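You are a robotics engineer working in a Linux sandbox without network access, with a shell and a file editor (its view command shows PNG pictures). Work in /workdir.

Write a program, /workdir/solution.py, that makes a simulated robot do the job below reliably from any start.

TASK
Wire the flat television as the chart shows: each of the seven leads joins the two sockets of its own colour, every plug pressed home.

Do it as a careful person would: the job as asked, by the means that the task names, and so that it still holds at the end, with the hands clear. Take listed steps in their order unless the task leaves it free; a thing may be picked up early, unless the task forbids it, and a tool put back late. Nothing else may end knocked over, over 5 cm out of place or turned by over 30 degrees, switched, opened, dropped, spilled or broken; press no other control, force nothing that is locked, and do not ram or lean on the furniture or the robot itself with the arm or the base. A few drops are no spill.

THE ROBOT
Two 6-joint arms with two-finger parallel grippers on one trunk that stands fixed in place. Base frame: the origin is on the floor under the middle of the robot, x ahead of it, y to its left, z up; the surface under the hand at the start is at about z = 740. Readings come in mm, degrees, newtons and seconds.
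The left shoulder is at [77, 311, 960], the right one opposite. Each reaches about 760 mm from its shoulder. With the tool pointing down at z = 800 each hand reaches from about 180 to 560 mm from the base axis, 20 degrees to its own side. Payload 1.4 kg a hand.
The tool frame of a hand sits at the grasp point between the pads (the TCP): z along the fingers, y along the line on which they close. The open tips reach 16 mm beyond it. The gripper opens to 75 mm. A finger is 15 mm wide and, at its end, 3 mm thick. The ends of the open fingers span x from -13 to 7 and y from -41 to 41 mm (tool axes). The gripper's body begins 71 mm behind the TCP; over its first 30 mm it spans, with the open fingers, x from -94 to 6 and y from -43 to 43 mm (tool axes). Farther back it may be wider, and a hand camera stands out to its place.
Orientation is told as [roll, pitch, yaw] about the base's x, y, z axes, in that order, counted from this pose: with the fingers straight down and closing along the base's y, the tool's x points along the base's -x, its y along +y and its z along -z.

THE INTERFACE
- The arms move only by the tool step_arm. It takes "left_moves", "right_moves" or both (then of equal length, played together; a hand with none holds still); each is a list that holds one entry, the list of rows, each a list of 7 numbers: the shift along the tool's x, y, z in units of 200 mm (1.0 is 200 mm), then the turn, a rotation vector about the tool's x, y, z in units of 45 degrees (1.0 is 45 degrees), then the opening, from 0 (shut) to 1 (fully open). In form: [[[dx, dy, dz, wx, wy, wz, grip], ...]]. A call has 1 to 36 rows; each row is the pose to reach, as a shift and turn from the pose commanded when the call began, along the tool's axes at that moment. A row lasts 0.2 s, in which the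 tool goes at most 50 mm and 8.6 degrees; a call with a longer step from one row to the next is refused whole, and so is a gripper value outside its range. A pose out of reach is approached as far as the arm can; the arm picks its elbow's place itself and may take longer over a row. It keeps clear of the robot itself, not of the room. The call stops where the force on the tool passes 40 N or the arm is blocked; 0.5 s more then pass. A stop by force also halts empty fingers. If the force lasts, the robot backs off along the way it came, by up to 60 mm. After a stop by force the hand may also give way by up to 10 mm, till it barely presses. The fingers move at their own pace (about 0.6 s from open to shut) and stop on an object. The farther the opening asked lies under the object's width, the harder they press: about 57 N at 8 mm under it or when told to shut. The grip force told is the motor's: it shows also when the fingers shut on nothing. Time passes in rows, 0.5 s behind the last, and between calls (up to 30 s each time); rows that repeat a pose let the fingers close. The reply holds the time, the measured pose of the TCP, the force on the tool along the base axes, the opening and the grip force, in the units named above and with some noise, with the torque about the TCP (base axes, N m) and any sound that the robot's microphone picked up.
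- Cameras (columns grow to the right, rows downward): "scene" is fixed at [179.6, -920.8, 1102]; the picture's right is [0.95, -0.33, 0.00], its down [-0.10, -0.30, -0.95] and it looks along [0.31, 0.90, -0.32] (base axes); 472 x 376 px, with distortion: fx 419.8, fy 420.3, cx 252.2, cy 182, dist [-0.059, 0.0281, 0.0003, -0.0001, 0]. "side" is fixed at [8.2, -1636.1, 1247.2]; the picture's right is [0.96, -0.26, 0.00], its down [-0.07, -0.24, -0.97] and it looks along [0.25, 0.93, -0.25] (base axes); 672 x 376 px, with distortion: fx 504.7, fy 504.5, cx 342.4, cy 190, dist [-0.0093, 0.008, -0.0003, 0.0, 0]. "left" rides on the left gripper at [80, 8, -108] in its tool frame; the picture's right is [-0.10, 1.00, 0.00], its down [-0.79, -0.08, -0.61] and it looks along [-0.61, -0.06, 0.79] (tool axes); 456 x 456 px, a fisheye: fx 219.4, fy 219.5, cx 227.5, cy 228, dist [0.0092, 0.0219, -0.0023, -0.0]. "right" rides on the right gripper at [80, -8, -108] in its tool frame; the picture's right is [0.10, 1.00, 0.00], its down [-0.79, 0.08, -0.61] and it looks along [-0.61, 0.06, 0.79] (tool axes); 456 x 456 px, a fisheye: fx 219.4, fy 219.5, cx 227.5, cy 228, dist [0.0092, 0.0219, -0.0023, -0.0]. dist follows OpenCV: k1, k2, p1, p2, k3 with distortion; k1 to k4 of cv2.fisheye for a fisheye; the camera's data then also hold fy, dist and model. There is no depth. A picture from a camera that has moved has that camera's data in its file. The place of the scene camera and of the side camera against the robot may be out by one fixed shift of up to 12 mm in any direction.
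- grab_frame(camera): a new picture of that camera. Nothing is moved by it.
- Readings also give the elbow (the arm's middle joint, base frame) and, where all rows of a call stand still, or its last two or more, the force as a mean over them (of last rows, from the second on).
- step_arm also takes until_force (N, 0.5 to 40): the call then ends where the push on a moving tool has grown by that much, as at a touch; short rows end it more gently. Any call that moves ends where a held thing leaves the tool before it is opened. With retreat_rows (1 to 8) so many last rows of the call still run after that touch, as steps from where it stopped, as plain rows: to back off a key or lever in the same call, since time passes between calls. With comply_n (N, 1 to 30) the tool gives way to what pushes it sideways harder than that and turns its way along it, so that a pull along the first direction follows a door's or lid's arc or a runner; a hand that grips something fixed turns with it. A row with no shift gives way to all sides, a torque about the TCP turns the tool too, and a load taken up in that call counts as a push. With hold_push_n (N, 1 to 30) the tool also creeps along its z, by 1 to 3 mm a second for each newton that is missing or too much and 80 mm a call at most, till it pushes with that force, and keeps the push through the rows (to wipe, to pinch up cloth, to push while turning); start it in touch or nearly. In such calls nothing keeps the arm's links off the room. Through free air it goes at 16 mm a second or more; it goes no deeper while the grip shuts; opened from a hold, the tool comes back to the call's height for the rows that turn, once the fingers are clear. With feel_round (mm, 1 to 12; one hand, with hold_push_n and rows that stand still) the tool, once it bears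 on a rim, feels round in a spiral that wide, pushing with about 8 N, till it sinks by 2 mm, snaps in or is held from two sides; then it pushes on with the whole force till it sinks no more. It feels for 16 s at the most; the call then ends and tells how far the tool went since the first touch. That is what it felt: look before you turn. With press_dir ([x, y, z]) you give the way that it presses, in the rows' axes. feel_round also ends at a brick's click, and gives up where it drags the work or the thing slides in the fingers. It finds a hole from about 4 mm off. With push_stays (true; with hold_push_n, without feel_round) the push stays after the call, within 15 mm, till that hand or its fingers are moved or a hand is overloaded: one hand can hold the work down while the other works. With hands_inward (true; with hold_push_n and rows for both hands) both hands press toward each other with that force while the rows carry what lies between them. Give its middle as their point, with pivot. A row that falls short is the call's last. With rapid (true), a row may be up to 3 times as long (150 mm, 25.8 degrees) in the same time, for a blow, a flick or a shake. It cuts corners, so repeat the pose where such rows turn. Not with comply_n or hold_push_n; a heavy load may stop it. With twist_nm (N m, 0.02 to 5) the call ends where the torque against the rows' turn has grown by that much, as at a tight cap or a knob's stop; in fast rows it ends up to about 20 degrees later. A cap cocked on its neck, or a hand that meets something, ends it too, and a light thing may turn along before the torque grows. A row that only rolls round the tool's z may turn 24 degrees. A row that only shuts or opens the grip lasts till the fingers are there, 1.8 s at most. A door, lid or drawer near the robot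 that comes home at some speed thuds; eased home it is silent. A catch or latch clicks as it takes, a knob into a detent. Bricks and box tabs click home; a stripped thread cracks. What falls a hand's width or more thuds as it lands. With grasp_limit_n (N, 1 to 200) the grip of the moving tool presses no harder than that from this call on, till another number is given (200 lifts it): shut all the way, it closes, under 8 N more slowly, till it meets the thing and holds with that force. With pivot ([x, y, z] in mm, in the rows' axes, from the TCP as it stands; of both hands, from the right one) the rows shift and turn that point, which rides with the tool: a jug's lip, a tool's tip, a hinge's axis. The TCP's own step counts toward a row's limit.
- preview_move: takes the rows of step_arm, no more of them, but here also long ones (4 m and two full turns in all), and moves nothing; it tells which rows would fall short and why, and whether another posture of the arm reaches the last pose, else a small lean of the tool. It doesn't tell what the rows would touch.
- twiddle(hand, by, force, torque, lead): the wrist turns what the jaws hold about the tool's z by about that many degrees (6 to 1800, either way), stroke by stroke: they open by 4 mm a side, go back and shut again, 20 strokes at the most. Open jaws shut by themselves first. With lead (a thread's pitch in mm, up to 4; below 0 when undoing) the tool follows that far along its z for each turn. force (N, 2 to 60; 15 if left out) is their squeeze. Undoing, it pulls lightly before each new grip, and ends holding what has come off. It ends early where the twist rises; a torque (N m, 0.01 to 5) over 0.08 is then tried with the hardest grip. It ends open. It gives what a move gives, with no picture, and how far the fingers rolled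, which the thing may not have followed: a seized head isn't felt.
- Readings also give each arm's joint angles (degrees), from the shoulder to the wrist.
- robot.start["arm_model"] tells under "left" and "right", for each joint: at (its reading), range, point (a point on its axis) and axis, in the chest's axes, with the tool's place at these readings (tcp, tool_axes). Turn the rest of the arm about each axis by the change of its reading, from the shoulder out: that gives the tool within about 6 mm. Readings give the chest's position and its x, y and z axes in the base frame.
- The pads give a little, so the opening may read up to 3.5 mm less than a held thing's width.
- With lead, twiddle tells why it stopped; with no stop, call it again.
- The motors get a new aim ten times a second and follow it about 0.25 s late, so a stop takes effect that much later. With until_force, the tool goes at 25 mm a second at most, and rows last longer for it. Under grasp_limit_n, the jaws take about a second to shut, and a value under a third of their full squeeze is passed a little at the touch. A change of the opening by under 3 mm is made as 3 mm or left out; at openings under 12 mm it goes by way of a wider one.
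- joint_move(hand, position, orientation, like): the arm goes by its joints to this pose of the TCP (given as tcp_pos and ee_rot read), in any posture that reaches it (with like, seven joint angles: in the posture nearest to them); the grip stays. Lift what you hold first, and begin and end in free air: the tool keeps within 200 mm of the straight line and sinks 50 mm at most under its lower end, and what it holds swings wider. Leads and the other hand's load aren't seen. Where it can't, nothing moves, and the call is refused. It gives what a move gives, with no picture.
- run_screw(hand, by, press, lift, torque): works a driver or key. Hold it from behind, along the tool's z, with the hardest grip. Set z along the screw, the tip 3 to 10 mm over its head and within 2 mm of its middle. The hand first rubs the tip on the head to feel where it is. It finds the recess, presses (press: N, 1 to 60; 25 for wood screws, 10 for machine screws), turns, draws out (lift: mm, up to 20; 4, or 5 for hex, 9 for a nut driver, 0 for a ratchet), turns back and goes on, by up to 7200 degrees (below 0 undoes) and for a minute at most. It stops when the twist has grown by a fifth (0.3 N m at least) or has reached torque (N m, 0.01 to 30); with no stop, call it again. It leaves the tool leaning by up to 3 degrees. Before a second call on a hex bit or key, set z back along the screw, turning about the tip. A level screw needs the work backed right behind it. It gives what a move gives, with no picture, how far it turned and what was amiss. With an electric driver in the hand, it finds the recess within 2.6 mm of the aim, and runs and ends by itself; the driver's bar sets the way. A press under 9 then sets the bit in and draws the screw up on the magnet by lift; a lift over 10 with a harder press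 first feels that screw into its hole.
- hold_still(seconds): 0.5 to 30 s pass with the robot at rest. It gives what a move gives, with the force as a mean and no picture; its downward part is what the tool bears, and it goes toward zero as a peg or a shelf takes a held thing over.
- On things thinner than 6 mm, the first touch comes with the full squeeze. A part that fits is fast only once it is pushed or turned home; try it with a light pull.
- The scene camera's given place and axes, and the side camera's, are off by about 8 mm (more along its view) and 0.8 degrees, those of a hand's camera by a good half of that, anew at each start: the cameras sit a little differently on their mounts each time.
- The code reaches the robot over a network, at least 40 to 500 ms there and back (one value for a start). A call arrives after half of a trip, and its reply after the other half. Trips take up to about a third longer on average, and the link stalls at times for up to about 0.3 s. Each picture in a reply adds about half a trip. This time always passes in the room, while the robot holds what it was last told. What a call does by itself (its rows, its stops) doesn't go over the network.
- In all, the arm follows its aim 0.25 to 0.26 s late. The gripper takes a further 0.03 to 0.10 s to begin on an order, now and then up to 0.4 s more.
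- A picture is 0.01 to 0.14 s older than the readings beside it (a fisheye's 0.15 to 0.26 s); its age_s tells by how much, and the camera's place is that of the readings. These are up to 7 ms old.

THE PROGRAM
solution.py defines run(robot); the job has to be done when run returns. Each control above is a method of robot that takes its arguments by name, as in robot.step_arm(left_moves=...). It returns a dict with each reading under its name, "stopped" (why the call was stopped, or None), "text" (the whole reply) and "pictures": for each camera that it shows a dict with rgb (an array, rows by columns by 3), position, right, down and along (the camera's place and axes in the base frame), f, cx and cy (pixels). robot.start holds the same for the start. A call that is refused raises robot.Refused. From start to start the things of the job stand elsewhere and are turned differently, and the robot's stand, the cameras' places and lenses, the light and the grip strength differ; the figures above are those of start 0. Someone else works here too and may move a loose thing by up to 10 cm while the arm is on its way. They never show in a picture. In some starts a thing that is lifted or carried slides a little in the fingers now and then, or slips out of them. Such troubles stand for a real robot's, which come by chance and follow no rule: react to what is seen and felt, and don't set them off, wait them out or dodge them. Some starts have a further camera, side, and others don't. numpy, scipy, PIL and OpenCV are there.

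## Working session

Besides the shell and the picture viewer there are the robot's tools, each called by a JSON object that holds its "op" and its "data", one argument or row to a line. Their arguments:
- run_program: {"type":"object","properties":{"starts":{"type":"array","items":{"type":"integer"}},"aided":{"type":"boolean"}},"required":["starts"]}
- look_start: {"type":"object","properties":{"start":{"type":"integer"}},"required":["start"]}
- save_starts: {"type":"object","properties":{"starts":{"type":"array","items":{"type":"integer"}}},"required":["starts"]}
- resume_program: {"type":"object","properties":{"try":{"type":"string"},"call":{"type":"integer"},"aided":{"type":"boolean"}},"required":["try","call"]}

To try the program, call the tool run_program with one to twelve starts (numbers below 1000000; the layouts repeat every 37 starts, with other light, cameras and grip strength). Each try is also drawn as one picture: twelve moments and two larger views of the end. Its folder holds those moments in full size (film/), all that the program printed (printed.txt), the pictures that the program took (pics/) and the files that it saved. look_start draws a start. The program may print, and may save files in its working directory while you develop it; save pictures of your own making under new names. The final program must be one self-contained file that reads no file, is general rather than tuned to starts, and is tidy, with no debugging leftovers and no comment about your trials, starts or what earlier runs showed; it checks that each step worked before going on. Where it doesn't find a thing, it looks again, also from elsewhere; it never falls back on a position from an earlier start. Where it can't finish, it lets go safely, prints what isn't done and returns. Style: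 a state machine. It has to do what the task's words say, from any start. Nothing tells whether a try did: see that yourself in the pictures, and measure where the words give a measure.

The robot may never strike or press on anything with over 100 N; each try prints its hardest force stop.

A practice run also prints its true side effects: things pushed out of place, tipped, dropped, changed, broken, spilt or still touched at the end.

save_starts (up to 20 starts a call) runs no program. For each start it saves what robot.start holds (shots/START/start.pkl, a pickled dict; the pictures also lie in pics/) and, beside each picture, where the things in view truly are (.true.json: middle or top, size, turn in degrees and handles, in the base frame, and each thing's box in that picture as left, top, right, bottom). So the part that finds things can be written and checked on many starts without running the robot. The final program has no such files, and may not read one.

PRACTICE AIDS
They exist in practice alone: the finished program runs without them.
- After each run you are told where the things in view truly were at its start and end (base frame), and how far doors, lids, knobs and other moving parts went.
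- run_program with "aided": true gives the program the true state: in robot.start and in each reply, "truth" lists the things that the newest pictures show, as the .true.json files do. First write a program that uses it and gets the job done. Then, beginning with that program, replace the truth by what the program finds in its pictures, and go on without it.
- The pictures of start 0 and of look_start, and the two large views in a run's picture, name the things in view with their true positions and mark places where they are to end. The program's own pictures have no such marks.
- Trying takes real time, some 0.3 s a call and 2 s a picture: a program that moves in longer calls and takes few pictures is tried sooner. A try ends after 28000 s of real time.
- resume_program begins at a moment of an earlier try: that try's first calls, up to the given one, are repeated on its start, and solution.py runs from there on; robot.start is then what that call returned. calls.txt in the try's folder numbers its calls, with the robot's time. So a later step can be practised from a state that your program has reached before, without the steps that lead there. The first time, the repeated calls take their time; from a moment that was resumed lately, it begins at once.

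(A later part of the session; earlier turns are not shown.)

```bash
cd /workdir && sed -n 1,330p src/f_job.py
```

```text
# ---------------------------------------------------------------- the job

EMPTY_GAP, CABLE_GAP = 0.25, 4.0
TOUCH_HEIGHT = 1.6
MOST_SETBACKS, SETBACKS_PER_TURN = 24, 8

# Each go at a socket: how far behind and beside the slot's middle the tip lands, and how far the plug leans.
NARROW_LANDINGS = ((5, 2.6, LEAN), (5, 3, LEAN), (1.5, 2.6, LEAN + 3), (8.5, 2.2, LEAN + 3), (5, 3.5, LEAN + 5), (-2, 2.6, LEAN))
WIDE_LANDINGS = ((5.5, 4, LEAN + 2), (5.5, 4, LEAN + 2), (2, 4, LEAN + 5), (9, 4, LEAN - 2), (6, 4, LEAN + 9), (-1, 4, LEAN))
# Each push on a plug that has entered: the force, and the leans and spins through which the plug is rocked.
PUSHES = ((22, [(0, 0, 0)]), (24, [(0, 0, 5), (0, 0, -5), (0, 0, 0)]), (28, [(-4, 0, 0), (4, 3, 0), (0, -3, 0)]),
          (32, [(0, 0, 8), (0, 0, -8), (0, 0, 0)]), (37, [(0, 0, 0)]))


class Job(Cell):
    """The state machine: each state is a method that does one step, checks it, and returns the next state."""

    def __init__(self, robot):
        super().__init__(robot)
        self.order, self.lies, self.fallen, self.decoys = [], {}, set(), []
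        self.hand = self.wanted = self.berth = self.seen_tv = self.failed = None
        self.setbacks, self.grudges, self.in_a_row = Counter(), Counter(), 0
        self.depth = dict.fromkeys(HANDS, 0.0)

    def run(self):
        state = self.survey
        while state:
            try:
                state, done = state(), state
                if done not in (self.decide, self.recover):
                    self.in_a_row = 0
            except (Setback, self.arms.robot.Refused) as setback:
                print(f"{self.colour or 'start'}, {state.__name__}: {setback}")
                self.setbacks[self.colour] += 1
                self.failed, self.in_a_row = state, self.in_a_row + 1
                state = self.recover if self.setbacks[self.colour] < MOST_SETBACKS + 6 else self.give_up
        missing = [colour for colour in SOCKETS if not self.wired(colour)]
        print(f"Not wired: {', '.join(missing)}." if missing else "All seven leads are wired.")

    def wired(self, colour):
        return {(colour, 0), (colour, 1)} <= self.room.seated

    # ---- looking round and deciding

    def survey(self):
        """Calibrate cameras and arms on the television, find the leads, and settle their order."""
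        arms, room = self.arms, self.room
        for hand in HANDS:
            arms.jump(hand, PARK[hand])
        for hand in HANDS:
            arms.grip(hand, FULL_OPEN)
            for x in (330, 420, 500):
                if arms.calibrate(hand):
                    break
                self.look_at(hand, (x, 480 * SIDE[hand], TABLE_Z), 330)
        sightings = []
        for hand in HANDS:
            side = SIDE[hand]
            for yaw, pitch, distance, aside in ((0, 5, 360, 0), (-45, 20, 270, 0), (15, 0, 250, 70), (-90, 25, 230, -50),
                                                (-85, 45, 190, 0)):
                known = any(seen[0] == hand for seen in sightings)
                view = self.look_at(hand, put(room.tv, [(0, aside * side, 0)])[0], distance, yaw * side, pitch)
                tv, found = find_tv(view, room.tv, 15 if known else 80)
                if found > 0.6:
                    sightings.append((hand, arms.joints(hand) - arms.offset[hand], inv(view.tool) @ tv))
                    offsets, room.tv = fit_offsets(sightings, tv)
                    arms.correct(offsets)
        if min(sum(seen[0] == hand for seen in sightings) for hand in HANDS) < 3:
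            raise Setback("the television was not seen well enough")
        scores = dict.fromkeys(SOCKETS, 0.45)
        for x in (290, 500):
            middle = place(room.tv)[1]
            self.travel({hand: self.viewpoint(hand, (x, middle + 340 * SIDE[hand], TABLE_Z), 360) for hand in HANDS})
            for view in [arms.look(hand) for hand in HANDS]:
                for colour in (colour for colour in SOCKETS if scores[colour] < 0.9):
                    path, score = find_lead(view, colour, room.on_table)
                    if score > scores[colour]:
                        scores[colour], self.lies[colour] = score, path.mean(0)
        self.order = plan_order(room)
        return self.decide

    def nearer(self, point):
        return "left" if point[1] > place(self.room.tv)[1] else "right"

    def decide(self):
        """Choose the lead, the way to wire it and the next step, from what is seated and what is held."""
        if not self.holds:
            waiting = self.waiting()
            if self.arms.heard["pop"] or not waiting:
                self.colour = None
                return self.inspect
            colour = min(waiting, key=lambda colour: self.setbacks[colour] // SETBACKS_PER_TURN)
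            self.colour, self.in_a_row = colour, self.in_a_row * (colour == self.colour)
        ways = self.ways()
        if not self.holds:
            self.berth = ways[0][1]
            return self.unplug if self.anchors() else self.fetch
        cost, self.berth, take = self.best_way(self.holds, ways)
        if cost > ways[0][0] + 5:
            return self.lay_down
        if not take:
            return self.seat
        self.hand, self.wanted, hanging = take
        return self.take_hanging if hanging else self.take_over

    def waiting(self):
        return [colour for colour in self.order if not self.wired(colour) and self.setbacks[colour] < MOST_SETBACKS]

    def ways(self):
        """The ways to wire the lead at hand, from the cheapest on; berths at which something went wrong cost more."""
        return sorted(((cost + self.grudges[first.name] + self.grudges[second.name], first, second)
                       for cost, first, second in wirings(self.room, self.colour)), key=lambda way: way[0])[:40]

    def best_way(self, holds, ways):
        """From these holds on: the least cost, the berth that is next to serve, and the take that comes before that."""
        choices, anchored = [], bool(self.anchors())
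        for cost, first, second in ways:
            wanted = {second.hand: second.hold}
            if not anchored:
                wanted = {OTHER[first.hand]: Hold.usual(True, TONGUE_TILT), **wanted, first.hand: first.hold}
            effort, take = route(tuple(map(holds.get, HANDS)), tuple(map(wanted.get, HANDS)), anchored,
                                 0.4 + self.grudges[self.colour])
            choices.append((cost + effort, second if anchored else first, take))
        return min(choices, key=lambda choice: choice[0])

    # ---- fetching a lead

    def locate(self):
        """Find the lead at hand; returns the hand on that side, its view, the lead's course, and the ground under it."""
        room, colour, best = self.room, self.colour, (0.0,)
        beside = [flat_ground(np.array([x, place(room.tv)[1] + side * y, 0]))
                  for y in (300, 480) for x in (290, 500) for side in (1, -1)]
        spots = [*beside, *put(room.tv, [(0, 90, 0), (0, -90, 0)])]
        if colour in self.lies:
            spots = sorted([self.lies[colour] - 30 * X, *spots], key=lambda spot: norm(spot - self.lies[colour]))
        if colour not in self.fallen:
            spots.sort(key=lambda spot: room.off_tv(spot) < -20)
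        alike = put(room.tv, [(*xy, 0) for name, pair in SOCKETS.items() if HUES.get(name) == HUES.get(colour) for xy in pair])

        def anywhere(points):
            free = norm(points[..., None, :] - alike).min(-1) > 17
            return free & (room.on_table(points) | (room.off_tv(points) < 40))

        for count, spot in enumerate(spots):
            hand = self.nearer(spot)
            self.arms.opening[hand] = FULL_OPEN
            view = self.look_at(hand, room.ground(spot), 320)
            searches = [(room.on_table, flat_ground)] + [(anywhere, room.ground)] * bool(room.off_tv(spot) < (60 if colour in self.fallen else -20))
            for allowed, ground in searches:
                path, score = find_lead(view, colour, allowed, ground, True, self.decoys)
                best = max(best, (score, hand, view, path, ground), key=lambda found: found[0])
            if best[0] > max(0.74 - 0.04 * count, 0.5):
                break
        if best[0] < 0.35:
            self.decoys.clear()
            raise Setback("the lead was not found")
        self.lies[colour] = best[3].mean(0)
        return best[1:]

    def fetch(self):
        """Pick the lead up by one of its plugs."""
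        arms, ways = self.arms, self.ways()

        @cache
        def effort(hand, hold):
            return self.best_way({hand: hold}, ways)[0] - ways[0][0] + 0.1 * self.in_a_row * RANDOM.normal()

        _, view, whole, ground = self.locate()
        cost, tool, hold, hand, end = min(((*self.plan_pick(hand, view, lying_plug(path), False, effort), hand, path[0])
                                           for path in (whole, whole[::-1]) for hand in HANDS), key=lambda pick: pick[0])
        if cost > 8:
            self.decoys += [whole[0], whole[-1]]
            raise Setback("the lead lies out of reach")
        arms.opening[hand] = PICK_GAP
        self.travel({hand: shift(0, 0, 40) @ tool @ shift(0, 0, -35), OTHER[hand]: PARK[OTHER[hand]]})
        arms.glide(hand, tool @ shift(0, 0, -45))
        view = arms.look(hand)
        path, score = find_lead(view, self.colour, lambda points: norm(points - end) < 28, ground, False)
        if score < 0.4:
            self.decoys.append(end)
            raise Setback("the lead is no longer there")
        lying = lying_plug(path)
        plug = self.spot(view, lying, (4, 4, 4, 5, 8, 45), height=lying[2, 3])
        plug = lying if plug is None else plug
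        _, tool, self.wanted = self.plan_pick(hand, view, plug, abs(plug[2, 0]) > 0.75, effort)
        self.take(hand, plug, tool, lambda plug, _: self.spot(arms.look(hand), plug, (5, 5, 4, 2, 2, 4), height=lying[2, 3]))
        arms.glide(hand, shift(0, 0, 30) @ arms.tool(hand), step=12)
        self.decoys = []
        over = place(tool) + (whole[0] + whole[-1] - 2 * end) * [0.55, 0.55, 0] + 285 * Z

        def rate(x):
            lifted = shift(over + x[:, :3]) @ attitude(heading(-tool[:3, 0]), x[:, 3])
            return self.room.strain(Posture.at(hand, lifted, 13)) + np.square(x / [200, 200, 60, 150]).sum(-1), lifted

        self.travel({hand: best_of(rate, [np.zeros(4)], np.array([50, 50, 15, 20.0]), 100)[1]}, load=False)
        self.check_grasp(hand)
        return self.decide

    # ---- taking a plug

    def spot(self, view, plug, *spreads, plane=None, height=None):
        """The plug's pose in a picture, or None; it is sought more widely till it fits well.

        One picture hardly shows how far off it is, which the height of a lying plug helps to tell, nor how its axis
        tilts toward the camera, which the plane settles in which a picture from another side showed the axis.
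        """
        best, score = None, 0.4
        for spread in spreads:
            if score < 0.62:
                best, score = max((best, score), find_plug(view, self.colour, plug, spread), key=lambda fit: fit[1])
        if best is None:
            return None
        way, axis = unit(place(best) - view.eye), best[:3, 2]
        if height is not None:
            return shift(way * np.clip(height - best[2, 3], -4, 4) / way[2]) @ best
        line = np.cross(axis_plane(view, best), 0 * Z if plane is None else plane)
        if norm(line) > 0.4:
            tilt = turn(np.cross(axis, unit(line) * np.sign(line @ axis)), np.degrees(1))
            return frame((tilt @ best)[:3, :3], place(best))
        return best

    def take(self, hand, plug, goal, see, hanging=False):
        """Steer the open fingers to the wanted grip, and shut them; see(plug, back) looks for the plug on the way."""
        arms, wanted, target, unseen = self.arms, self.wanted, place(plug), 0
        for back in (26, 12, 0, 0, 0, 0):
            better = self.plan_grip(hand, wanted, plug)[1] if hanging and back else goal
            if norm(untwist(inv(goal) @ better)[3:]) < 30:
                goal = better
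            if back or norm(place(plug) - target) < 9:
                target = place(plug)
            elif hanging:
                # The gripper's body has met the cable; laid flatter, it stands back from it.
                goal = goal @ turn(Y, -3)
            goal = frame(goal[:3, :3], target) @ shift(-place(wanted.plug))
            if inverse(hand, goal)[1] < 2:
                raise Setback("the plug is out of reach")
            arms.close_in(hand, goal @ shift(0, 0, -back), arms.run_up(hand, goal, goal @ shift(0, 0, -16)))
            seen = see(plug, back)
            plug, unseen = (plug, unseen + 1) if seen is None else (seen, unseen)
            miss = norm(place(inv(arms.tool(hand)) @ plug - wanted.plug) / [2, 3, 2.5])
            if not back and miss < 1.2:
                break
        if miss > 3.5 or unseen > 2 and hanging:
            raise Setback("the fingers do not get round the plug")
        hold = Hold(inv(arms.tool(hand)) @ plug)
        arms.grip(hand, 0)
        if not (self.holds or wanted.fills(arms.gap(hand))):
            wanted = Hold.usual(not wanted.wide, round(wanted.tilt))
        if not wanted.fills(arms.gap(hand)):
            self.let_go(hand, TAKE_GAP if hanging else PICK_GAP)
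            raise Setback("the plug is not well between the fingers")
        self.holds[hand] = hold.squared(wanted.wide)

    def measure_grasp(self, hand, view, doubt):
        """Find how the plug sits in the fingers; returns whether it was made out.

        Its distance from the camera and its tilt show poorly, so they only change as far as they are in doubt.
        """
        hold, tilt = self.holds[hand], doubt ** 2 / 3
        spread = (doubt, 0.5, 2, 0.7, tilt, 0.7) if hold.wide else (0.5, doubt, 2, tilt, 0.7, 0.7)
        prior = view.tool @ hold.squared(hold.wide).plug
        plug, found = find_plug(view, self.colour, prior, spread)
        if doubt < 1 and (found < 0.3 or norm(place(plug) - place(prior)) > 2):
            return self.measure_grasp(hand, view, 3.0)
        if found > 0.25:
            self.holds[hand] = Hold(inv(view.tool) @ plug, hold.spoilt)
        return found > 0.25

    def check_grasp(self, hand):
        """See whether a plug that was carried is still in the fingers, and how it sits now."""
        if self.arms.gap(hand) < CABLE_GAP:
            raise Setback("the plug has slipped out of the fingers")
        self.measure_grasp(hand, self.arms.look(hand), 0.7)

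    def let_go(self, hand, opening):
        """Open a hand and draw it back."""
        self.holds.pop(hand, None)
        if self.arms.opening[hand] != opening:
            self.arms.grip(hand, opening)
        tool = self.arms.tool(hand)
        self.arms.glide(hand, tool @ shift(0, 0, -20), tool @ shift(0, 0, -45), step=15)

    def lower(self, hand, tool=None):
        """Let one hand's end of the lead down till it hangs from the other hand, which goes to this pose."""
        if tool is None:
            tool = self.plan_offer(OTHER[hand], Hold.usual(False, EASY_TILT))[1]
        self.travel({OTHER[hand]: tool, hand: self.plan_lowering(hand, tool)})
        self.let_go(hand, TAKE_GAP)
        self.setbacks[self.colour] += 0.5

    def take_hanging(self):
        """A hand takes the plug that hangs from the other hand, which turns it till it can be gripped."""
        arms, hand, wanted, seen = self.arms, self.hand, self.wanted, None
        wide, close = [(18, 18, 18, 14, 14, 60), (30, 30, 30, 25, 25, 60)], [(8, 8, 6, 8, 8, 25), (16, 16, 14, 18, 18, 60)]

        def see(plane, plug, back):
            return self.spot(arms.look(hand), plug, (6, 6, 5, 3, 3, 12 + back / 2), (12, 12, 9, 9, 9, 30), plane=plane)

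        for limit in np.arange(0.8, 1.7, 0.1):
            cost, tool, plug, grip = self.plan_offer(OTHER[hand], wanted, seen)
            if cost > 5:
                break
            if hand in self.holds:
                self.lower(hand, tool)
            arms.opening[hand] = TAKE_GAP
            self.travel({OTHER[hand]: tool, hand: grip @ shift(0, 0, -70)})
            arms.call("hold_still", seconds=1.5)
            view = arms.look(hand)
            seen = self.spot(view, plug, *wide)
            if seen is None:
                self.travel({hand: self.plan_glance(hand, plug, grip)})
                view = arms.look(hand)
                seen = self.spot(view, plug, *wide)
            if seen is None:
                raise Setback("the hanging plug is not to be seen")
            cost, grip = self.plan_grip(hand, wanted, seen)
            if cost > limit + 0.2:
                continue
            stations = [self.plan_glance(hand, seen, grip)] * bool(abs(axis_plane(view, seen) @ grip[:3, 1]) > 0.75)
            for station in [*stations, grip @ shift(0, 0, -45)]:
                plane = axis_plane(view, seen)
                self.travel({hand: station})
                view = arms.look(hand)
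                better = self.spot(view, seen, *close, plane=plane)
                seen = seen if better is None else better
            cost, grip = self.plan_grip(hand, wanted, seen)
            if cost < limit and norm(untwist(inv(arms.tool(hand)) @ grip)[3:]) < 35:
                self.take(hand, seen, grip, partial(see, plane), hanging=True)
                if self.measure_grasp(hand, arms.look(hand), 1.0) and self.holds[hand].suits(wanted):
                    return self.decide
```

```bash
cd /workdir && sed -n 330,600p src/f_job.py; cat src/z_run.py; cat dev/hook.py; cat dev/x5.py
```

```text
                    return self.decide
                self.let_go(hand, TAKE_GAP)
                raise Setback("the plug sits badly in the fingers")
        raise Setback("the hands cannot meet at the hanging plug")

    def take_over(self):
        """A hand takes the plug out of the other hand's fingers."""
        arms, hand, giver = self.arms, self.hand, OTHER[self.hand]
        if hand in self.holds:
            self.lower(hand)
        cost, tool, grip = self.plan_pass(giver, self.wanted)
        if cost > 5:
            raise Setback("the hands cannot meet at the held plug")
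        arms.opening[hand] = PASS_GAP
        self.travel({giver: tool, hand: grip @ shift(0, 0, -55)})
        self.check_grasp(giver)
        held = arms.tool(giver) @ self.holds[giver].plug
        grip = min((held @ turn(Z, roll) @ inv(self.wanted.plug) for roll in (0, 180)), key=lambda pose: np.abs(pose - grip).sum())

        def see(plug, back):
            """Hands that grip the same two faces see the plug; crosswise, a finger hides it, and they look at each other."""
            slack = 3 + back / 20
            if self.wanted.wide == self.holds[giver].wide:
                return self.spot(arms.look(hand), plug, (slack + 1,) * 3 + (2, 2, 3))
            views = arms.look(hand), arms.look(giver)
            held = views[1].tool @ self.holds[giver].plug
            skew, fit = find_hands(views, place(plug - held), slack)
            return shift(skew) @ held if fit > 0.9 else None

        plug = see(held, 55)
        self.take(hand, held if plug is None else plug, grip, see)
        self.let_go(giver, PICK_GAP)
        self.check_grasp(hand)
        return self.decide

    # ---- seating a plug

    def track(self, hand):
        """Take a picture close to the television, and find the television in it anew."""
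        view = self.arms.look(hand)
        tv, found = view.fit(TV_SHARP.outline, self.seen_tv, self.seen_tv, [10, 10, 10, 3, 3, 3], (6, 4, 3, 2, 2, 1.5))
        if found < 0.5:
            tv, found = max((tv, found), track_tv(view, self.room.tv, 5, 1.2), key=lambda fit: fit[1])
        if found < 0.42:
            moved, score = find_tv(view, self.room.tv, 80)
            x, y, *_, yaw = untwist(inv(self.room.tv) @ moved)
            if score > 0.6 and np.hypot(x, y) + 3 * abs(yaw) > 12:
                self.room.tv = self.room.tv @ shift(x, y, 0) @ turn(Z, yaw)
                raise Setback("the television has been moved")
        if found < 0.35:
            raise Setback("the sockets cannot be made out")
        self.seen_tv = tv
        return view

    def sight(self):
        """Look at the held plug and its socket; returns the tip's place at the mouth, and the line of sight to it."""
        berth, hand = self.berth, self.berth.hand
        view = self.track(hand)
        if not (self.measure_grasp(hand, view, 0.05) and self.holds[hand].suits(berth.hold, 3)):
            raise Setback("the plug has shifted in the fingers")
        tip = put(view.tool @ self.holds[hand].plug, [PLUG_TIP * Z])[0]
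        self.seen_tv = shift(self.depth[hand] * unit(tip - view.eye)) @ self.seen_tv
        tip, eye = put(inv(berth.mouth(self.seen_tv)), [tip, view.eye])
        return tip, unit(tip - eye)

    def tool_for(self, tip, *leans):
        return self.berth.plug(self.seen_tv, np.array(tip, float), *leans) @ inv(self.holds[self.berth.hand].plug)

    def bear(self, *stages):
        """Press the tip through stages, each (place at the mouth, leans, force, rows); returns whether it has snapped."""
        mouth = self.berth.mouth(self.seen_tv)
        self.arms.push(self.berth.hand, *((self.tool_for(tip, *leans), put(mouth, [tip])[0], mouth[:3, :3] @ force, rows)
                                          for tip, leans, force, rows in stages))
        return self.arms.heard["snap"] > 0

    def land(self, aim, leans):
        """Set the leaning plug's tip down on a point of the socket's mouth; returns whether it could be steered there."""
        hand, tool = self.berth.hand, self.tool_for(aim, *leans)
        away = self.arms.run_up(hand, tool, shift(0, 0, 10) @ tool)
        for height in (9, 7, 7, 7, 7):
            self.arms.close_in(hand, self.tool_for(aim + height * Z, *leans), away)
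            miss = norm((self.sight()[0] - aim - height * Z) / [3, 2.2, 3])
            if miss < 1:
                break
        if miss < 2.5:
            self.arms.close_in(hand, self.tool_for(aim, *leans), away)
        return miss < 2.5

    def feel(self, aim, leans):
        """Touch the mouth, which tells how far from the camera the tip truly is; returns whether it has landed well."""
        hand = self.berth.hand
        self.bear((aim, leans, (1, np.sign(leans[1]), -6), 2))
        tip, way = self.sight()
        error = np.clip((tip[2] - TOUCH_HEIGHT) / way[2], -7, 7)
        self.depth[hand] = np.clip(self.depth[hand] + 0.8 * error, -9, 9)
        if abs(error) < 2.5:
            return True
        self.arms.glide(hand, self.tool_for(aim + 16 * Z, *leans), step=10)
        self.sight()
        return self.land(aim, leans)

    def enter(self, aim, leans):
        """Slide the tongue's low corner into a corner of the slot and stand the plug up; returns whether it is in."""
        across, along = self.berth.cornering(np.sign(leans[1]))
        halfway, upright = aim * (Y if self.berth.hold.wide else X), np.multiply(along, (0.6, 0.5, 1.3))
        if self.bear((aim, leans, (1, np.sign(leans[1]), -6), 2), (halfway, leans, across, 5), (-1.5 * Z, leans, along, 5),
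                     (-1.5 * Z, leans, along, 1), (-3 * Z, (), upright, 7)):
            return True
        tip, way = self.sight()
        return abs(tip[1]) < 1.6 and abs(tip[0]) < 8 and tip[2] - tip[0] * way[2] / way[0] < 0.8

    def press(self):
        """Push the entered plug, ever harder and rocking it a little; returns whether it has snapped home."""
        home, thrust = (SEAT_HEIGHT - PLUG_TIP) * Z, self.berth.thrust(self.seen_tv)[1]
        for force, rocking in PUSHES:
            if self.arms.heard["snap"] or self.bear(*((home, leans, force * thrust, 4) for leans in rocking)):
                break
        return self.bear((home, (), 4 * thrust, 3), (home, (), thrust, 1))

    def seat(self):
        """Bring the held plug to its socket and press it home."""
        arms, berth = self.arms, self.berth
        hand, helper, sides = berth.hand, OTHER[berth.hand], berth.sides(self.room)
        self.seen_tv, arms.heard["snap"] = self.room.tv, 0
        self.travel({hand: self.tool_for(HOVER * Z, LEAN, sides[0]),
                     helper: self.plan_escort(berth, sides) if helper in self.holds else PARK[helper]})
        arms.glide(hand, self.tool_for(35 * Z, LEAN, sides[0]))
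        self.sight()
        for count, (back, aside, lean) in enumerate(WIDE_LANDINGS if berth.hold.wide else NARROW_LANDINGS):
            side = sides[-(count % 3 == 2)]
            go = np.array([-back, -aside * np.sign(side), 0.5]), (lean, side)
            if self.land(*go) and (count % 3 != 1 or self.feel(*go)) and self.enter(*go) and self.press():
                return self.release
            tool = arms.tool(hand)
            arms.glide(hand, tool, shift(0, 0, 12) @ tool, shift(0, 0, 24) @ tool, step=10)
        raise Setback("the plug does not go in")

    def release(self):
        """Let go of the plug that has snapped home."""
        self.room.seated.add(self.berth.key)
        self.let_go(self.berth.hand, 26)
        self.rise(self.berth.hand)
        return self.decide

    def rise(self, hand):
        """Lift a hand out from among the cables; where one holds it back, go down again and try from a little aside."""
        arms = self.arms
        low = shift(0, 0, 15) @ arms.tool(hand)
        for aside in 45 * level(heading(low[:3, 2]) + np.array([0, 0, 90, -90, 180])) * [[0], [1], [1], [1], [1]]:
            foot = shift(aside) @ low
            top = shift(0, 0, 60) @ foot
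            arms.glide(hand, foot, top)
            if norm(put(arms.tool(hand), [0 * Z, CAMERA]) - put(top, [0 * Z, CAMERA])).max() < 28 or inverse(hand, top)[1] < 0:
                break
            arms.glide(hand, foot, low)

    # ---- setbacks and the end

    def unplug(self):
        """Pull the lead's seated plug out again, as the way to get hold of its loose end."""
        arms, berth = self.arms, self.berth
        hand, self.seen_tv = berth.hand, self.room.tv
        arms.opening[hand] = 32
        tool = berth.seated(self.seen_tv) @ inv(berth.hold.plug)
        self.travel({hand: tool @ shift(0, 0, -55), OTHER[hand]: PARK[OTHER[hand]]})
        away = arms.run_up(hand, tool, tool @ shift(0, 0, -16))
        for back in (28, 10, 0):
            self.track(hand)
            tool = berth.seated(self.seen_tv) @ inv(berth.hold.plug) @ shift(-1, 0, 2)
            arms.close_in(hand, tool @ shift(0, 0, -back), away)
        arms.grip(hand, 0)
        tool = arms.tool(hand)
        for force in (18, 23, 28, 33, 38) if berth.hold.fills(arms.gap(hand)) else ():
            arms.push(hand, (tool, place(tool @ berth.hold.plug), force * Z, 5))
            if arms.heard.pop("pop", 0):
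                self.room.seated.discard(berth.key)
                self.holds[hand] = berth.hold
                arms.glide(hand, shift(0, 0, 110) @ tool)
                self.measure_grasp(hand, arms.look(hand), 3.0)
                return self.decide
        arms.glide(hand, tool)
        self.let_go(hand, 32)
        raise Setback("the plug does not come out")

    def lay_down(self):
        """Let go of the lead; unless one end is seated, put it down on the table on the side of the hand that holds it."""
        hand = max(self.holds, key=self.arms.gap)
        if OTHER[hand] in self.holds:
            self.lower(OTHER[hand])
        if self.anchors():
            self.let_go(hand, 26)
            return self.decide
        x, y, _ = place(self.room.tv)
        end, way = np.array([max(x - 50, 300), y + 285 * SIDE[hand], TABLE_Z]), level(35 * SIDE[hand])
        outs = np.array([220, 220, 140, 65, 0])
        outs = outs if self.holds[hand].tilt > 0 else 220 - outs
        course = [shift(end + out * way + up * Z) @ attitude(heading(way), 0.18 * out) for out, up in zip(outs, (270, 210, 140, 70, 25))]
        self.travel({hand: course[0], OTHER[hand]: PARK[OTHER[hand]]})
        self.arms.glide(hand, *course[1:])
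        self.let_go(hand, 26)
        self.lies[self.colour] = end + 80 * way
        return self.decide

    def recover(self):
        """Take stock of what is still held and step back; the longer a step fails, the further back it starts again."""
        arms, failed = self.arms, self.failed
        if not self.order:
            return self.survey if self.in_a_row < 4 else self.finish
        if failed == self.take_over and len(self.holds) == 2 and norm(place(arms.tool("left") - arms.tool("right"))) < 50:
            self.let_go(min(HANDS, key=lambda hand: (arms.gap(hand) > CABLE_GAP, hand != self.hand)), PASS_GAP)
        for hand in HANDS:
            tool = arms.tool(hand)
            if hand in self.holds and arms.gap(hand) < EMPTY_GAP:
                del self.holds[hand]
                self.lies[self.colour] = self.room.ground(place(tool))
                self.fallen.add(self.colour)
            if failed == self.seat and arms.heard["snap"] and hand == self.berth.hand:
                return self.release
            if hand not in self.holds and arms.opening[hand] < 20:
                arms.grip(hand, 26)
            if self.room.clearance(place(tool)) < 45:
                self.rise(hand)
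            elif hand not in self.holds and failed not in (self.fetch, self.recover):
                arms.glide(hand, tool @ shift(0, 0, -45))
        if failed in (self.take_hanging, self.take_over, self.seat, self.unplug):
            self.grudges[self.berth.name] += 0.25
        if failed == self.take_hanging:
            self.grudges[self.colour] += 0.2
        if failed == self.seat and self.in_a_row >= 2 and self.berth.hand in self.holds:
            self.holds[self.berth.hand] = Hold(self.holds[self.berth.hand].plug, spoilt=True)
        stuck = self.in_a_row >= (6 if self.anchors() else 4) or self.setbacks[self.colour] >= MOST_SETBACKS
        if any(stuck or arms.gap(hand) < CABLE_GAP for hand in self.holds):
            return self.lay_down
        return self.decide

    def inspect(self):
        """Look over the seated plugs, at the end and after the sound of one that came out."""
        self.arms.heard["pop"], doubtful = 0, set(self.room.seated)
        for side, yaw, pitch in product((1, -1), (0, -60), (10, 35)):
            hand = next((hand for hand in HANDS[::side] if hand not in self.holds), None)
            keys = [key for key in doubtful if side * SOCKETS[key[0]][key[1]][1] > -50]
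            if hand and keys:
                self.arms.opening[hand], self.seen_tv = FULL_OPEN, self.room.tv
                target = np.mean([place(self.room.socket(*key)) for key in keys], 0)
                self.look_at(hand, target, 240, yaw * SIDE[hand], pitch)
                view = self.track(hand)
                doubtful -= {key for key in doubtful if is_plugged(view, key[0], self.seen_tv @ shift(*SOCKETS[key[0]][key[1]], 0))}
        self.room.seated -= doubtful
        return self.decide if self.holds or self.waiting() else self.finish

    def give_up(self):
        """Even putting the lead down keeps failing: open the hands where they are, and stand clear."""
        for hand in HANDS:
            with suppress(Setback, self.arms.robot.Refused):
                self.let_go(hand, 26)
        with suppress(Setback, self.arms.robot.Refused):
            self.finish()
        return None

    def finish(self):
        self.travel(PARK)
        return None




def run(robot):
    Job(robot).run()


# ---- development hooks
import pickle, time, traceback
np.set_printoptions(precision=1, suppress=True, linewidth=200)
LOGF = open('log.txt', 'w'); LOOKS = []; J = [None]; NCALL = [0]; CAP = [99999]; WALL = Counter()
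def log(*a):
    t = J[0].arms.reading['time_s'] if J[0] else 0
    print(f'{t:6.1f} #{NCALL[0]}', *a, file=LOGF, flush=True)
class Proxy:
    def __init__(s, r): s.r = r; s.start = r.start; s.Refused = r.Refused; s.truth = r.start.get('truth')
    def __getattr__(s, n):
        def f(**k):
            if NCALL[0] >= CAP[0]: raise KeyError('cap')
            t0 = time.time(); rep = getattr(s.r, n)(**k); NCALL[0] += 1; WALL[n] += time.time() - t0; WALL['n' + n] += 1
            if rep.get('truth'): s.truth = rep['truth']
            odd = [l for l in rep['text'].split('\n') if l and not l.startswith(('time_s', 'left_', 'right_', 'chest', 'stops so far', 'left joints allow', 'right joints allow', 'head pan'))]
            if odd and n != 'grab_frame': log('   TEXT', n, odd)
            return rep
        return f
_look = Arms.look
def look(s, h):
    v = _look(s, h); p = dict(s.picture); p['rgb'] = None
    v.rec = dict(n=NCALL[0], h=h, pic=p, tool=v.tool, mount=s.mount[h], gap=v.gap, bal=s.balance[h], fits=[], truth=s.robot.truth, state=STATE[0], colour=J[0].colour, tv=J[0].room.tv)
    LOOKS.append(v.rec); return v
Arms.look = look
_fp = find_plug
def find_plug(view, colour, prior, spread):
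    pose, f = _fp(view, colour, prior, spread); view.rec['fits'].append(('plug', colour, prior, np.array(spread), pose, f))
    T = [np.array(t['centre']) for t in view.rec['truth'] or [] if t['name'] == colour + ' plug']
    c = put(pose, [(0, 0, 3.5)])[0]
    log('   plug', view.rec['h'][0], f'{f:.2f}', 'in tool', place(inv(view.tool) @ pose), round(Hold(inv(view.tool) @ pose).tilt), round(roll_between(turn(Y, Hold(inv(view.tool) @ pose).tilt), inv(view.tool) @ pose)), 'd', untwist(inv(prior) @ pose), 'err', min((c - t for t in T), key=norm) if T else '')
    return pose, f
_fl = find_lead
def find_lead(view, colour, *a, **k):
    p, sc = _fl(view, colour, *a, **k); view.rec['fits'].append(('lead', colour, p, sc))
    if sc > .3: log('   lead', colour, round(sc, 2), p[0], p[-1])
    return p, sc
_ft = find_tv
def find_tv(view, *a):
    p, f = _ft(view, *a); view.rec['fits'].append(('tv', p, f)); log('   tv', round(f, 2), untwist(p)); return p, f
_op = optimise
def optimise(cost, centre, *a):
    t = time.process_time(); x, c = _op(cost, centre, *a)
    if c > .3: log('   opt', len(x), round(c, 2), x if len(x) < 7 else '', round(time.process_time() - t, 1))
    return x, c
STATE = ['']
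def wrap(cls, name, after=None, state=False):
    f = getattr(cls, name)
    def g(s, *a, **k):
        if state: STATE[0] = name; log(name.upper(), s.colour, s.hand, round(s.wanted.tilt) if s.wanted and name[:4] == 'take' else '', s.berth.name if s.berth and name != 'recover' else '', {h: (round(v.tilt), round(v.front), 'wn'[not v.wide]) for h, v in s.holds.items()})
        try: r = f(s, *a, **k)
        except Setback as e:
            if state: log('SETBACK', e)
            raise
        if after: after(s, r, *a)
        return r
    g.__name__ = name; setattr(cls, name, g)
for n in ('survey', 'fetch', 'take_hanging', 'take_over', 'seat', 'release', 'unplug', 'lay_down', 'recover', 'finish', 'inspect'):
    if hasattr(Job, n): wrap(Job, n, state=True)
def true_plug(j, near):
    T = [t for t in j.arms.robot.truth or [] if t['name'] == j.colour + ' plug']
    return min(T, key=lambda t: norm(np.array(t['centre']) - near)) if T else None
def _sight(s, r):
    b = s.berth
    LOOKS[-1]['fits'].append(('tv', s.seen_tv, 1)); LOOKS[-1]['berth'] = (b.hand, b.colour, b.index, b.yaw, b.hold.tilt)
    pl = s.arms.tool(b.hand) @ s.holds[b.hand].plug
    p = inv(b.mouth(s.seen_tv)) @ pl @ inv(inv(b.mouth(s.seen_tv)) @ frame(b.seated(s.seen_tv)[:3, :3]))
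    t = true_plug(s, place(pl))
    log('  tip', r[0], 'h %.1f' % (r[0][2] - r[0][0] * r[1][2] / r[1][0]), 'rot', untwist(p)[3:], *(('true', b.mouth(s.seen_tv)[:3, :3].T @ (t['centre'] + 13.5 * pl[:3, 2] - place(b.mouth(s.seen_tv))), t['yaw'], t['tilt']) if t else ()))
wrap(Job, 'sight', _sight)
wrap(Job, 'press', lambda s, r: log(' PRESS', r))
wrap(Job, 'enter', lambda s, r, aim, leans: log(' ENTER', aim, leans, r))
wrap(Arms, 'grip', lambda s, r, h, o: log('  grip', h, o, 'gap', s.gap(h), 'z', place(s.tool(h))))
wrap(Arms, 'push', lambda s, r, h, *st: log('  push', st[-1][2], 'F', np.array(s.reading[h + '_force'])))
wrap(Job, 'plan_offer', lambda s, r, *a: log('  offer %.2f' % r[0], place(r[1]).round(), np.round(attitude_angles(r[1]))))
wrap(Job, 'plan_grip', lambda s, r, *a: log('  gripcost %.2f' % r[0]))
wrap(Job, 'plan_pass', lambda s, r, *a: log('  pass %.2f' % r[0], place(r[1]).round(), np.round(attitude_angles(r[1])), np.round(attitude_angles(r[2]))))
wrap(Job, 'plan_pick', lambda s, r, h, *a: r[0] < 9 and log('  pick', h, '%.2f' % r[0], place(r[1]).round(), round(r[2].tilt), r[2].wide))
wrap(Job, 'plan_lowering', lambda s, r, h, *a: log('  lower', h, place(r).round(), np.round(attitude_angles(r))))
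wrap(Job, 'feel', lambda s, r, *a: log(' FEEL', s.depth))
wrap(Job, 'rise', lambda s, r, h: log('  rise lag', norm(put(s.arms.tool(h), [0 * Z, CAMERA]) - put(forward(h, s.arms.aim[h] - s.arms.sag[h]), [0 * Z, CAMERA]))))
_play = Arms.play
def play(s, rows, *a):
    try: _play(s, rows, *a)
    finally:
        if 'other arm' in s.reading['text']:
            P = {h: Posture(h, np.array(rows[h]) if h in rows else s.aim[h][None], 20) for h in HANDS}
            log('   ARMS dist', P['left'].distance(P['right'].balls, RADII).round())
Arms.play = play
def devrun(robot, main):
    t = time.process_time(); J[0] = Job(Proxy(robot))
    try: main(J[0])
    except Exception as e: print(repr(e)[:150]); log(traceback.format_exc())
    pickle.dump(LOOKS, open('L.pkl', 'wb'))
    print('seated', len(J[0].room.seated), 'cpu', round(time.process_time() - t)); log('WALL', {k: round(v) for k, v in WALL.items()})
_print = print
def print(*a, **k):
    if k or not str(a[0]).split(',')[0] in (*SOCKETS, 'start'): _print(*a, **k)
LAYOUTS = {0: [('blu', 357, 267), ('blu', 600, 248), ('bro', 500, -335), ('bro', 706, -254), ('ora', 306, 286), ('ora', 524, 391), ('red', 470, -473), ('red', 712, -388), ('yel', 410, 295), ('yel', 666, 287)], 1: [('blu', 308, 380), ('blu', 533, 285), ('bro', 353, -213), ('bro', 565, -275), ('ora', 354, 487), ('ora', 595, 489), ('red', 315, -370), ('red', 570, -340), ('yel', 194, 406), ('yel', 450, 393)], 2: [('blu', 271, 285), ('blu', 514, 280), ('bro', 195, -192), ('bro', 387, -302), ('ora', 304, 448), ('ora', 534, 521), ('red', 299, -326), ('red', 546, -392), ('yel', 200, 376), ('yel', 455, 357)], 3: [('blu', 180, 354), ('blu', 423, 362), ('bro', 206, -185), ('bro', 423, -224), ('ora', 198, 542), ('ora', 440, 535), ('red', 380, -278), ('red', 636, -276), ('yel', 210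, 389), ('yel', 466, 374)], 4: [('blu', 384, 263), ('blu', 627, 252), ('bro', 384, -377), ('bro', 604, -354), ('ora', 297, 327), ('ora', 518, 424), ('red', 472, -375), ('red', 728, -390), ('yel', 380, 311), ('yel', 637, 297)], 5: [('blu', 202, 419), ('blu', 440, 364), ('bro', 307, -204), ('bro', 524, -246), ('ora', 201, 559), ('ora', 439, 517), ('red', 192, -275), ('red', 446, -244), ('yel', 306, 376), ('yel', 560, 370)], 6: [('blu', 231, 300), ('blu', 474, 318), ('bro', 389, -269), ('bro', 572, -145), ('ora', 201, 378), ('ora', 425, 468), ('red', 300, -302), ('red', 536, -399), ('yel', 298, 335), ('yel', 551, 376)], 7: [('blu', 256, 404), ('blu', 497, 367), ('bro', 309, -254), ('bro', 528, -283), ('ora', 401, 548), ('ora', 641, 518), ('red', 241, -363), ('red', 496, -333), ('yel', 227, 456), ('yel', 480, 414)], 8: [('blu', 275, 352), ('blu', 518, 356), ('bro', 281, -154), ('bro', 469, -271), ('ora', 391, 533), ('ora', 629, 491), ('red', 339, -317), ('red', 589, -264), ('yel', 342, 315), ('yel', 583, 402)], 9: [('blu', 332, 345), ('blu', 573, 311), ('bro', 526, -340), ('bro', 712, -221), ('ora', 329, 491), ('ora', 570, 465), ('red', 372, -355), ('red', 627, -383), ('yel', 337, 389), ('yel', 592, 359)], 10: [('blu', 414, 292), ('blu', 657, 276), ('bro', 296, -233), ('bro', 509, -287), ('ora', 480, 440), ('ora', 719, 406), ('red', 377, -330), ('red', 629, -283), ('yel', 281, 304), ('yel', 535, 335)], 11: [('blu', 393, 267), ('blu', 636, 271), ('bro', 461, -334), ('bro', 674, -274), ('ora', 448, 325), ('ora', 688, 292), ('red', 429, -430), ('red', 663, -326), ('yel', 293, 312), ('yel', 536, 234)], 12: [('blu', 435, 329), ('blu', 653, 427), ('bro', 429, -265), ('bro', 650, -257), ('ora', 281, 400), ('ora', 521, 427), ('red', 340, -361), ('red', 596, -367), ('yel', 409, 400),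 ('yel', 653, 322)], 13: [('blu', 302, 396), ('blu', 544, 368), ('bro', 296, -231), ('bro', 514, -193), ('ora', 398, 607), ('ora', 609, 489), ('red', 444, -226), ('red', 671, -343), ('yel', 422, 421), ('yel', 678, 420)], 14: [('blu', 285, 349), ('blu', 528, 340), ('bro', 266, -243), ('bro', 486, -221), ('ora', 405, 438), ('ora', 645, 438), ('red', 405, -327), ('red', 657, -370), ('yel', 396, 358), ('yel', 541, 525)], 15: [('blu', 458, 318), ('blu', 697, 270), ('bro', 383, -230), ('bro', 581, -322), ('ora', 405, 431), ('ora', 644, 464), ('red', 405, -310), ('red', 659, -339), ('yel', 524, 370), ('yel', 766, 285)], 16: [('blu', 190, 387), ('blu', 433, 401), ('bro', 243, -229), ('bro', 462, -203), ('ora', 219, 618), ('ora', 443, 526), ('red', 382, -272), ('red', 637, -289), ('yel', 367, 428), ('yel', 604, 527)], 17: [('blu', 404, 246), ('blu', 647, 239), ('bro', 306, -314), ('bro', 520, -370), ('ora', 305, 344), ('ora', 544, 315), ('red', 396, -350), ('red', 644, -411), ('yel', 424, 295), ('yel', 658, 193)], 18: [('blu', 368, 380), ('blu', 611, 364), ('bro', 281, -149), ('bro', 493, -158), ('ora', 193, 547), ('ora', 434, 533), ('red', 327, -268), ('red', 572, -340), ('yel', 204, 389), ('yel', 447, 472)], 19: [('blu', 339, 286), ('blu', 581, 314), ('bro', 448, -288), ('bro', 668, -269), ('ora', 324, 432), ('ora', 559, 488), ('red', 320, -308), ('red', 576, -287), ('yel', 338, 341), ('yel', 576, 436)]}
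def layout(robot):
    mine = {(t['name'][:3], int(t['centre'][0]), int(t['centre'][1])) for t in robot.start.get('truth') or []}
    return max(LAYOUTS, key=lambda k: len(mine & set(LAYOUTS[k])))
_po = plan_order
def plan_order(room):
    p = _po(room); log(p, J[0].arms.offset); return p
FAILS = [0]
_enter, _bear = Job.enter, Job.bear
def bear(s, *stages):
    if FAILS[0] not in (2, 3) or len(stages) != 5: return _bear(s, *stages)
    log(' DIAG')
    for st in (stages[:1], stages[1:2], stages[2:4]):
        _bear(s, *st); s.sight()
    return _bear(s, stages[4])
def enter(s, aim, leans):
    r = _enter(s, aim, leans); FAILS[0] = 0 if r else FAILS[0] + 1; return r
Job.enter, Job.bear = enter, bear
def run(robot):
    CAP[0] = 1300
    devrun(robot, lambda j: j.run())
```

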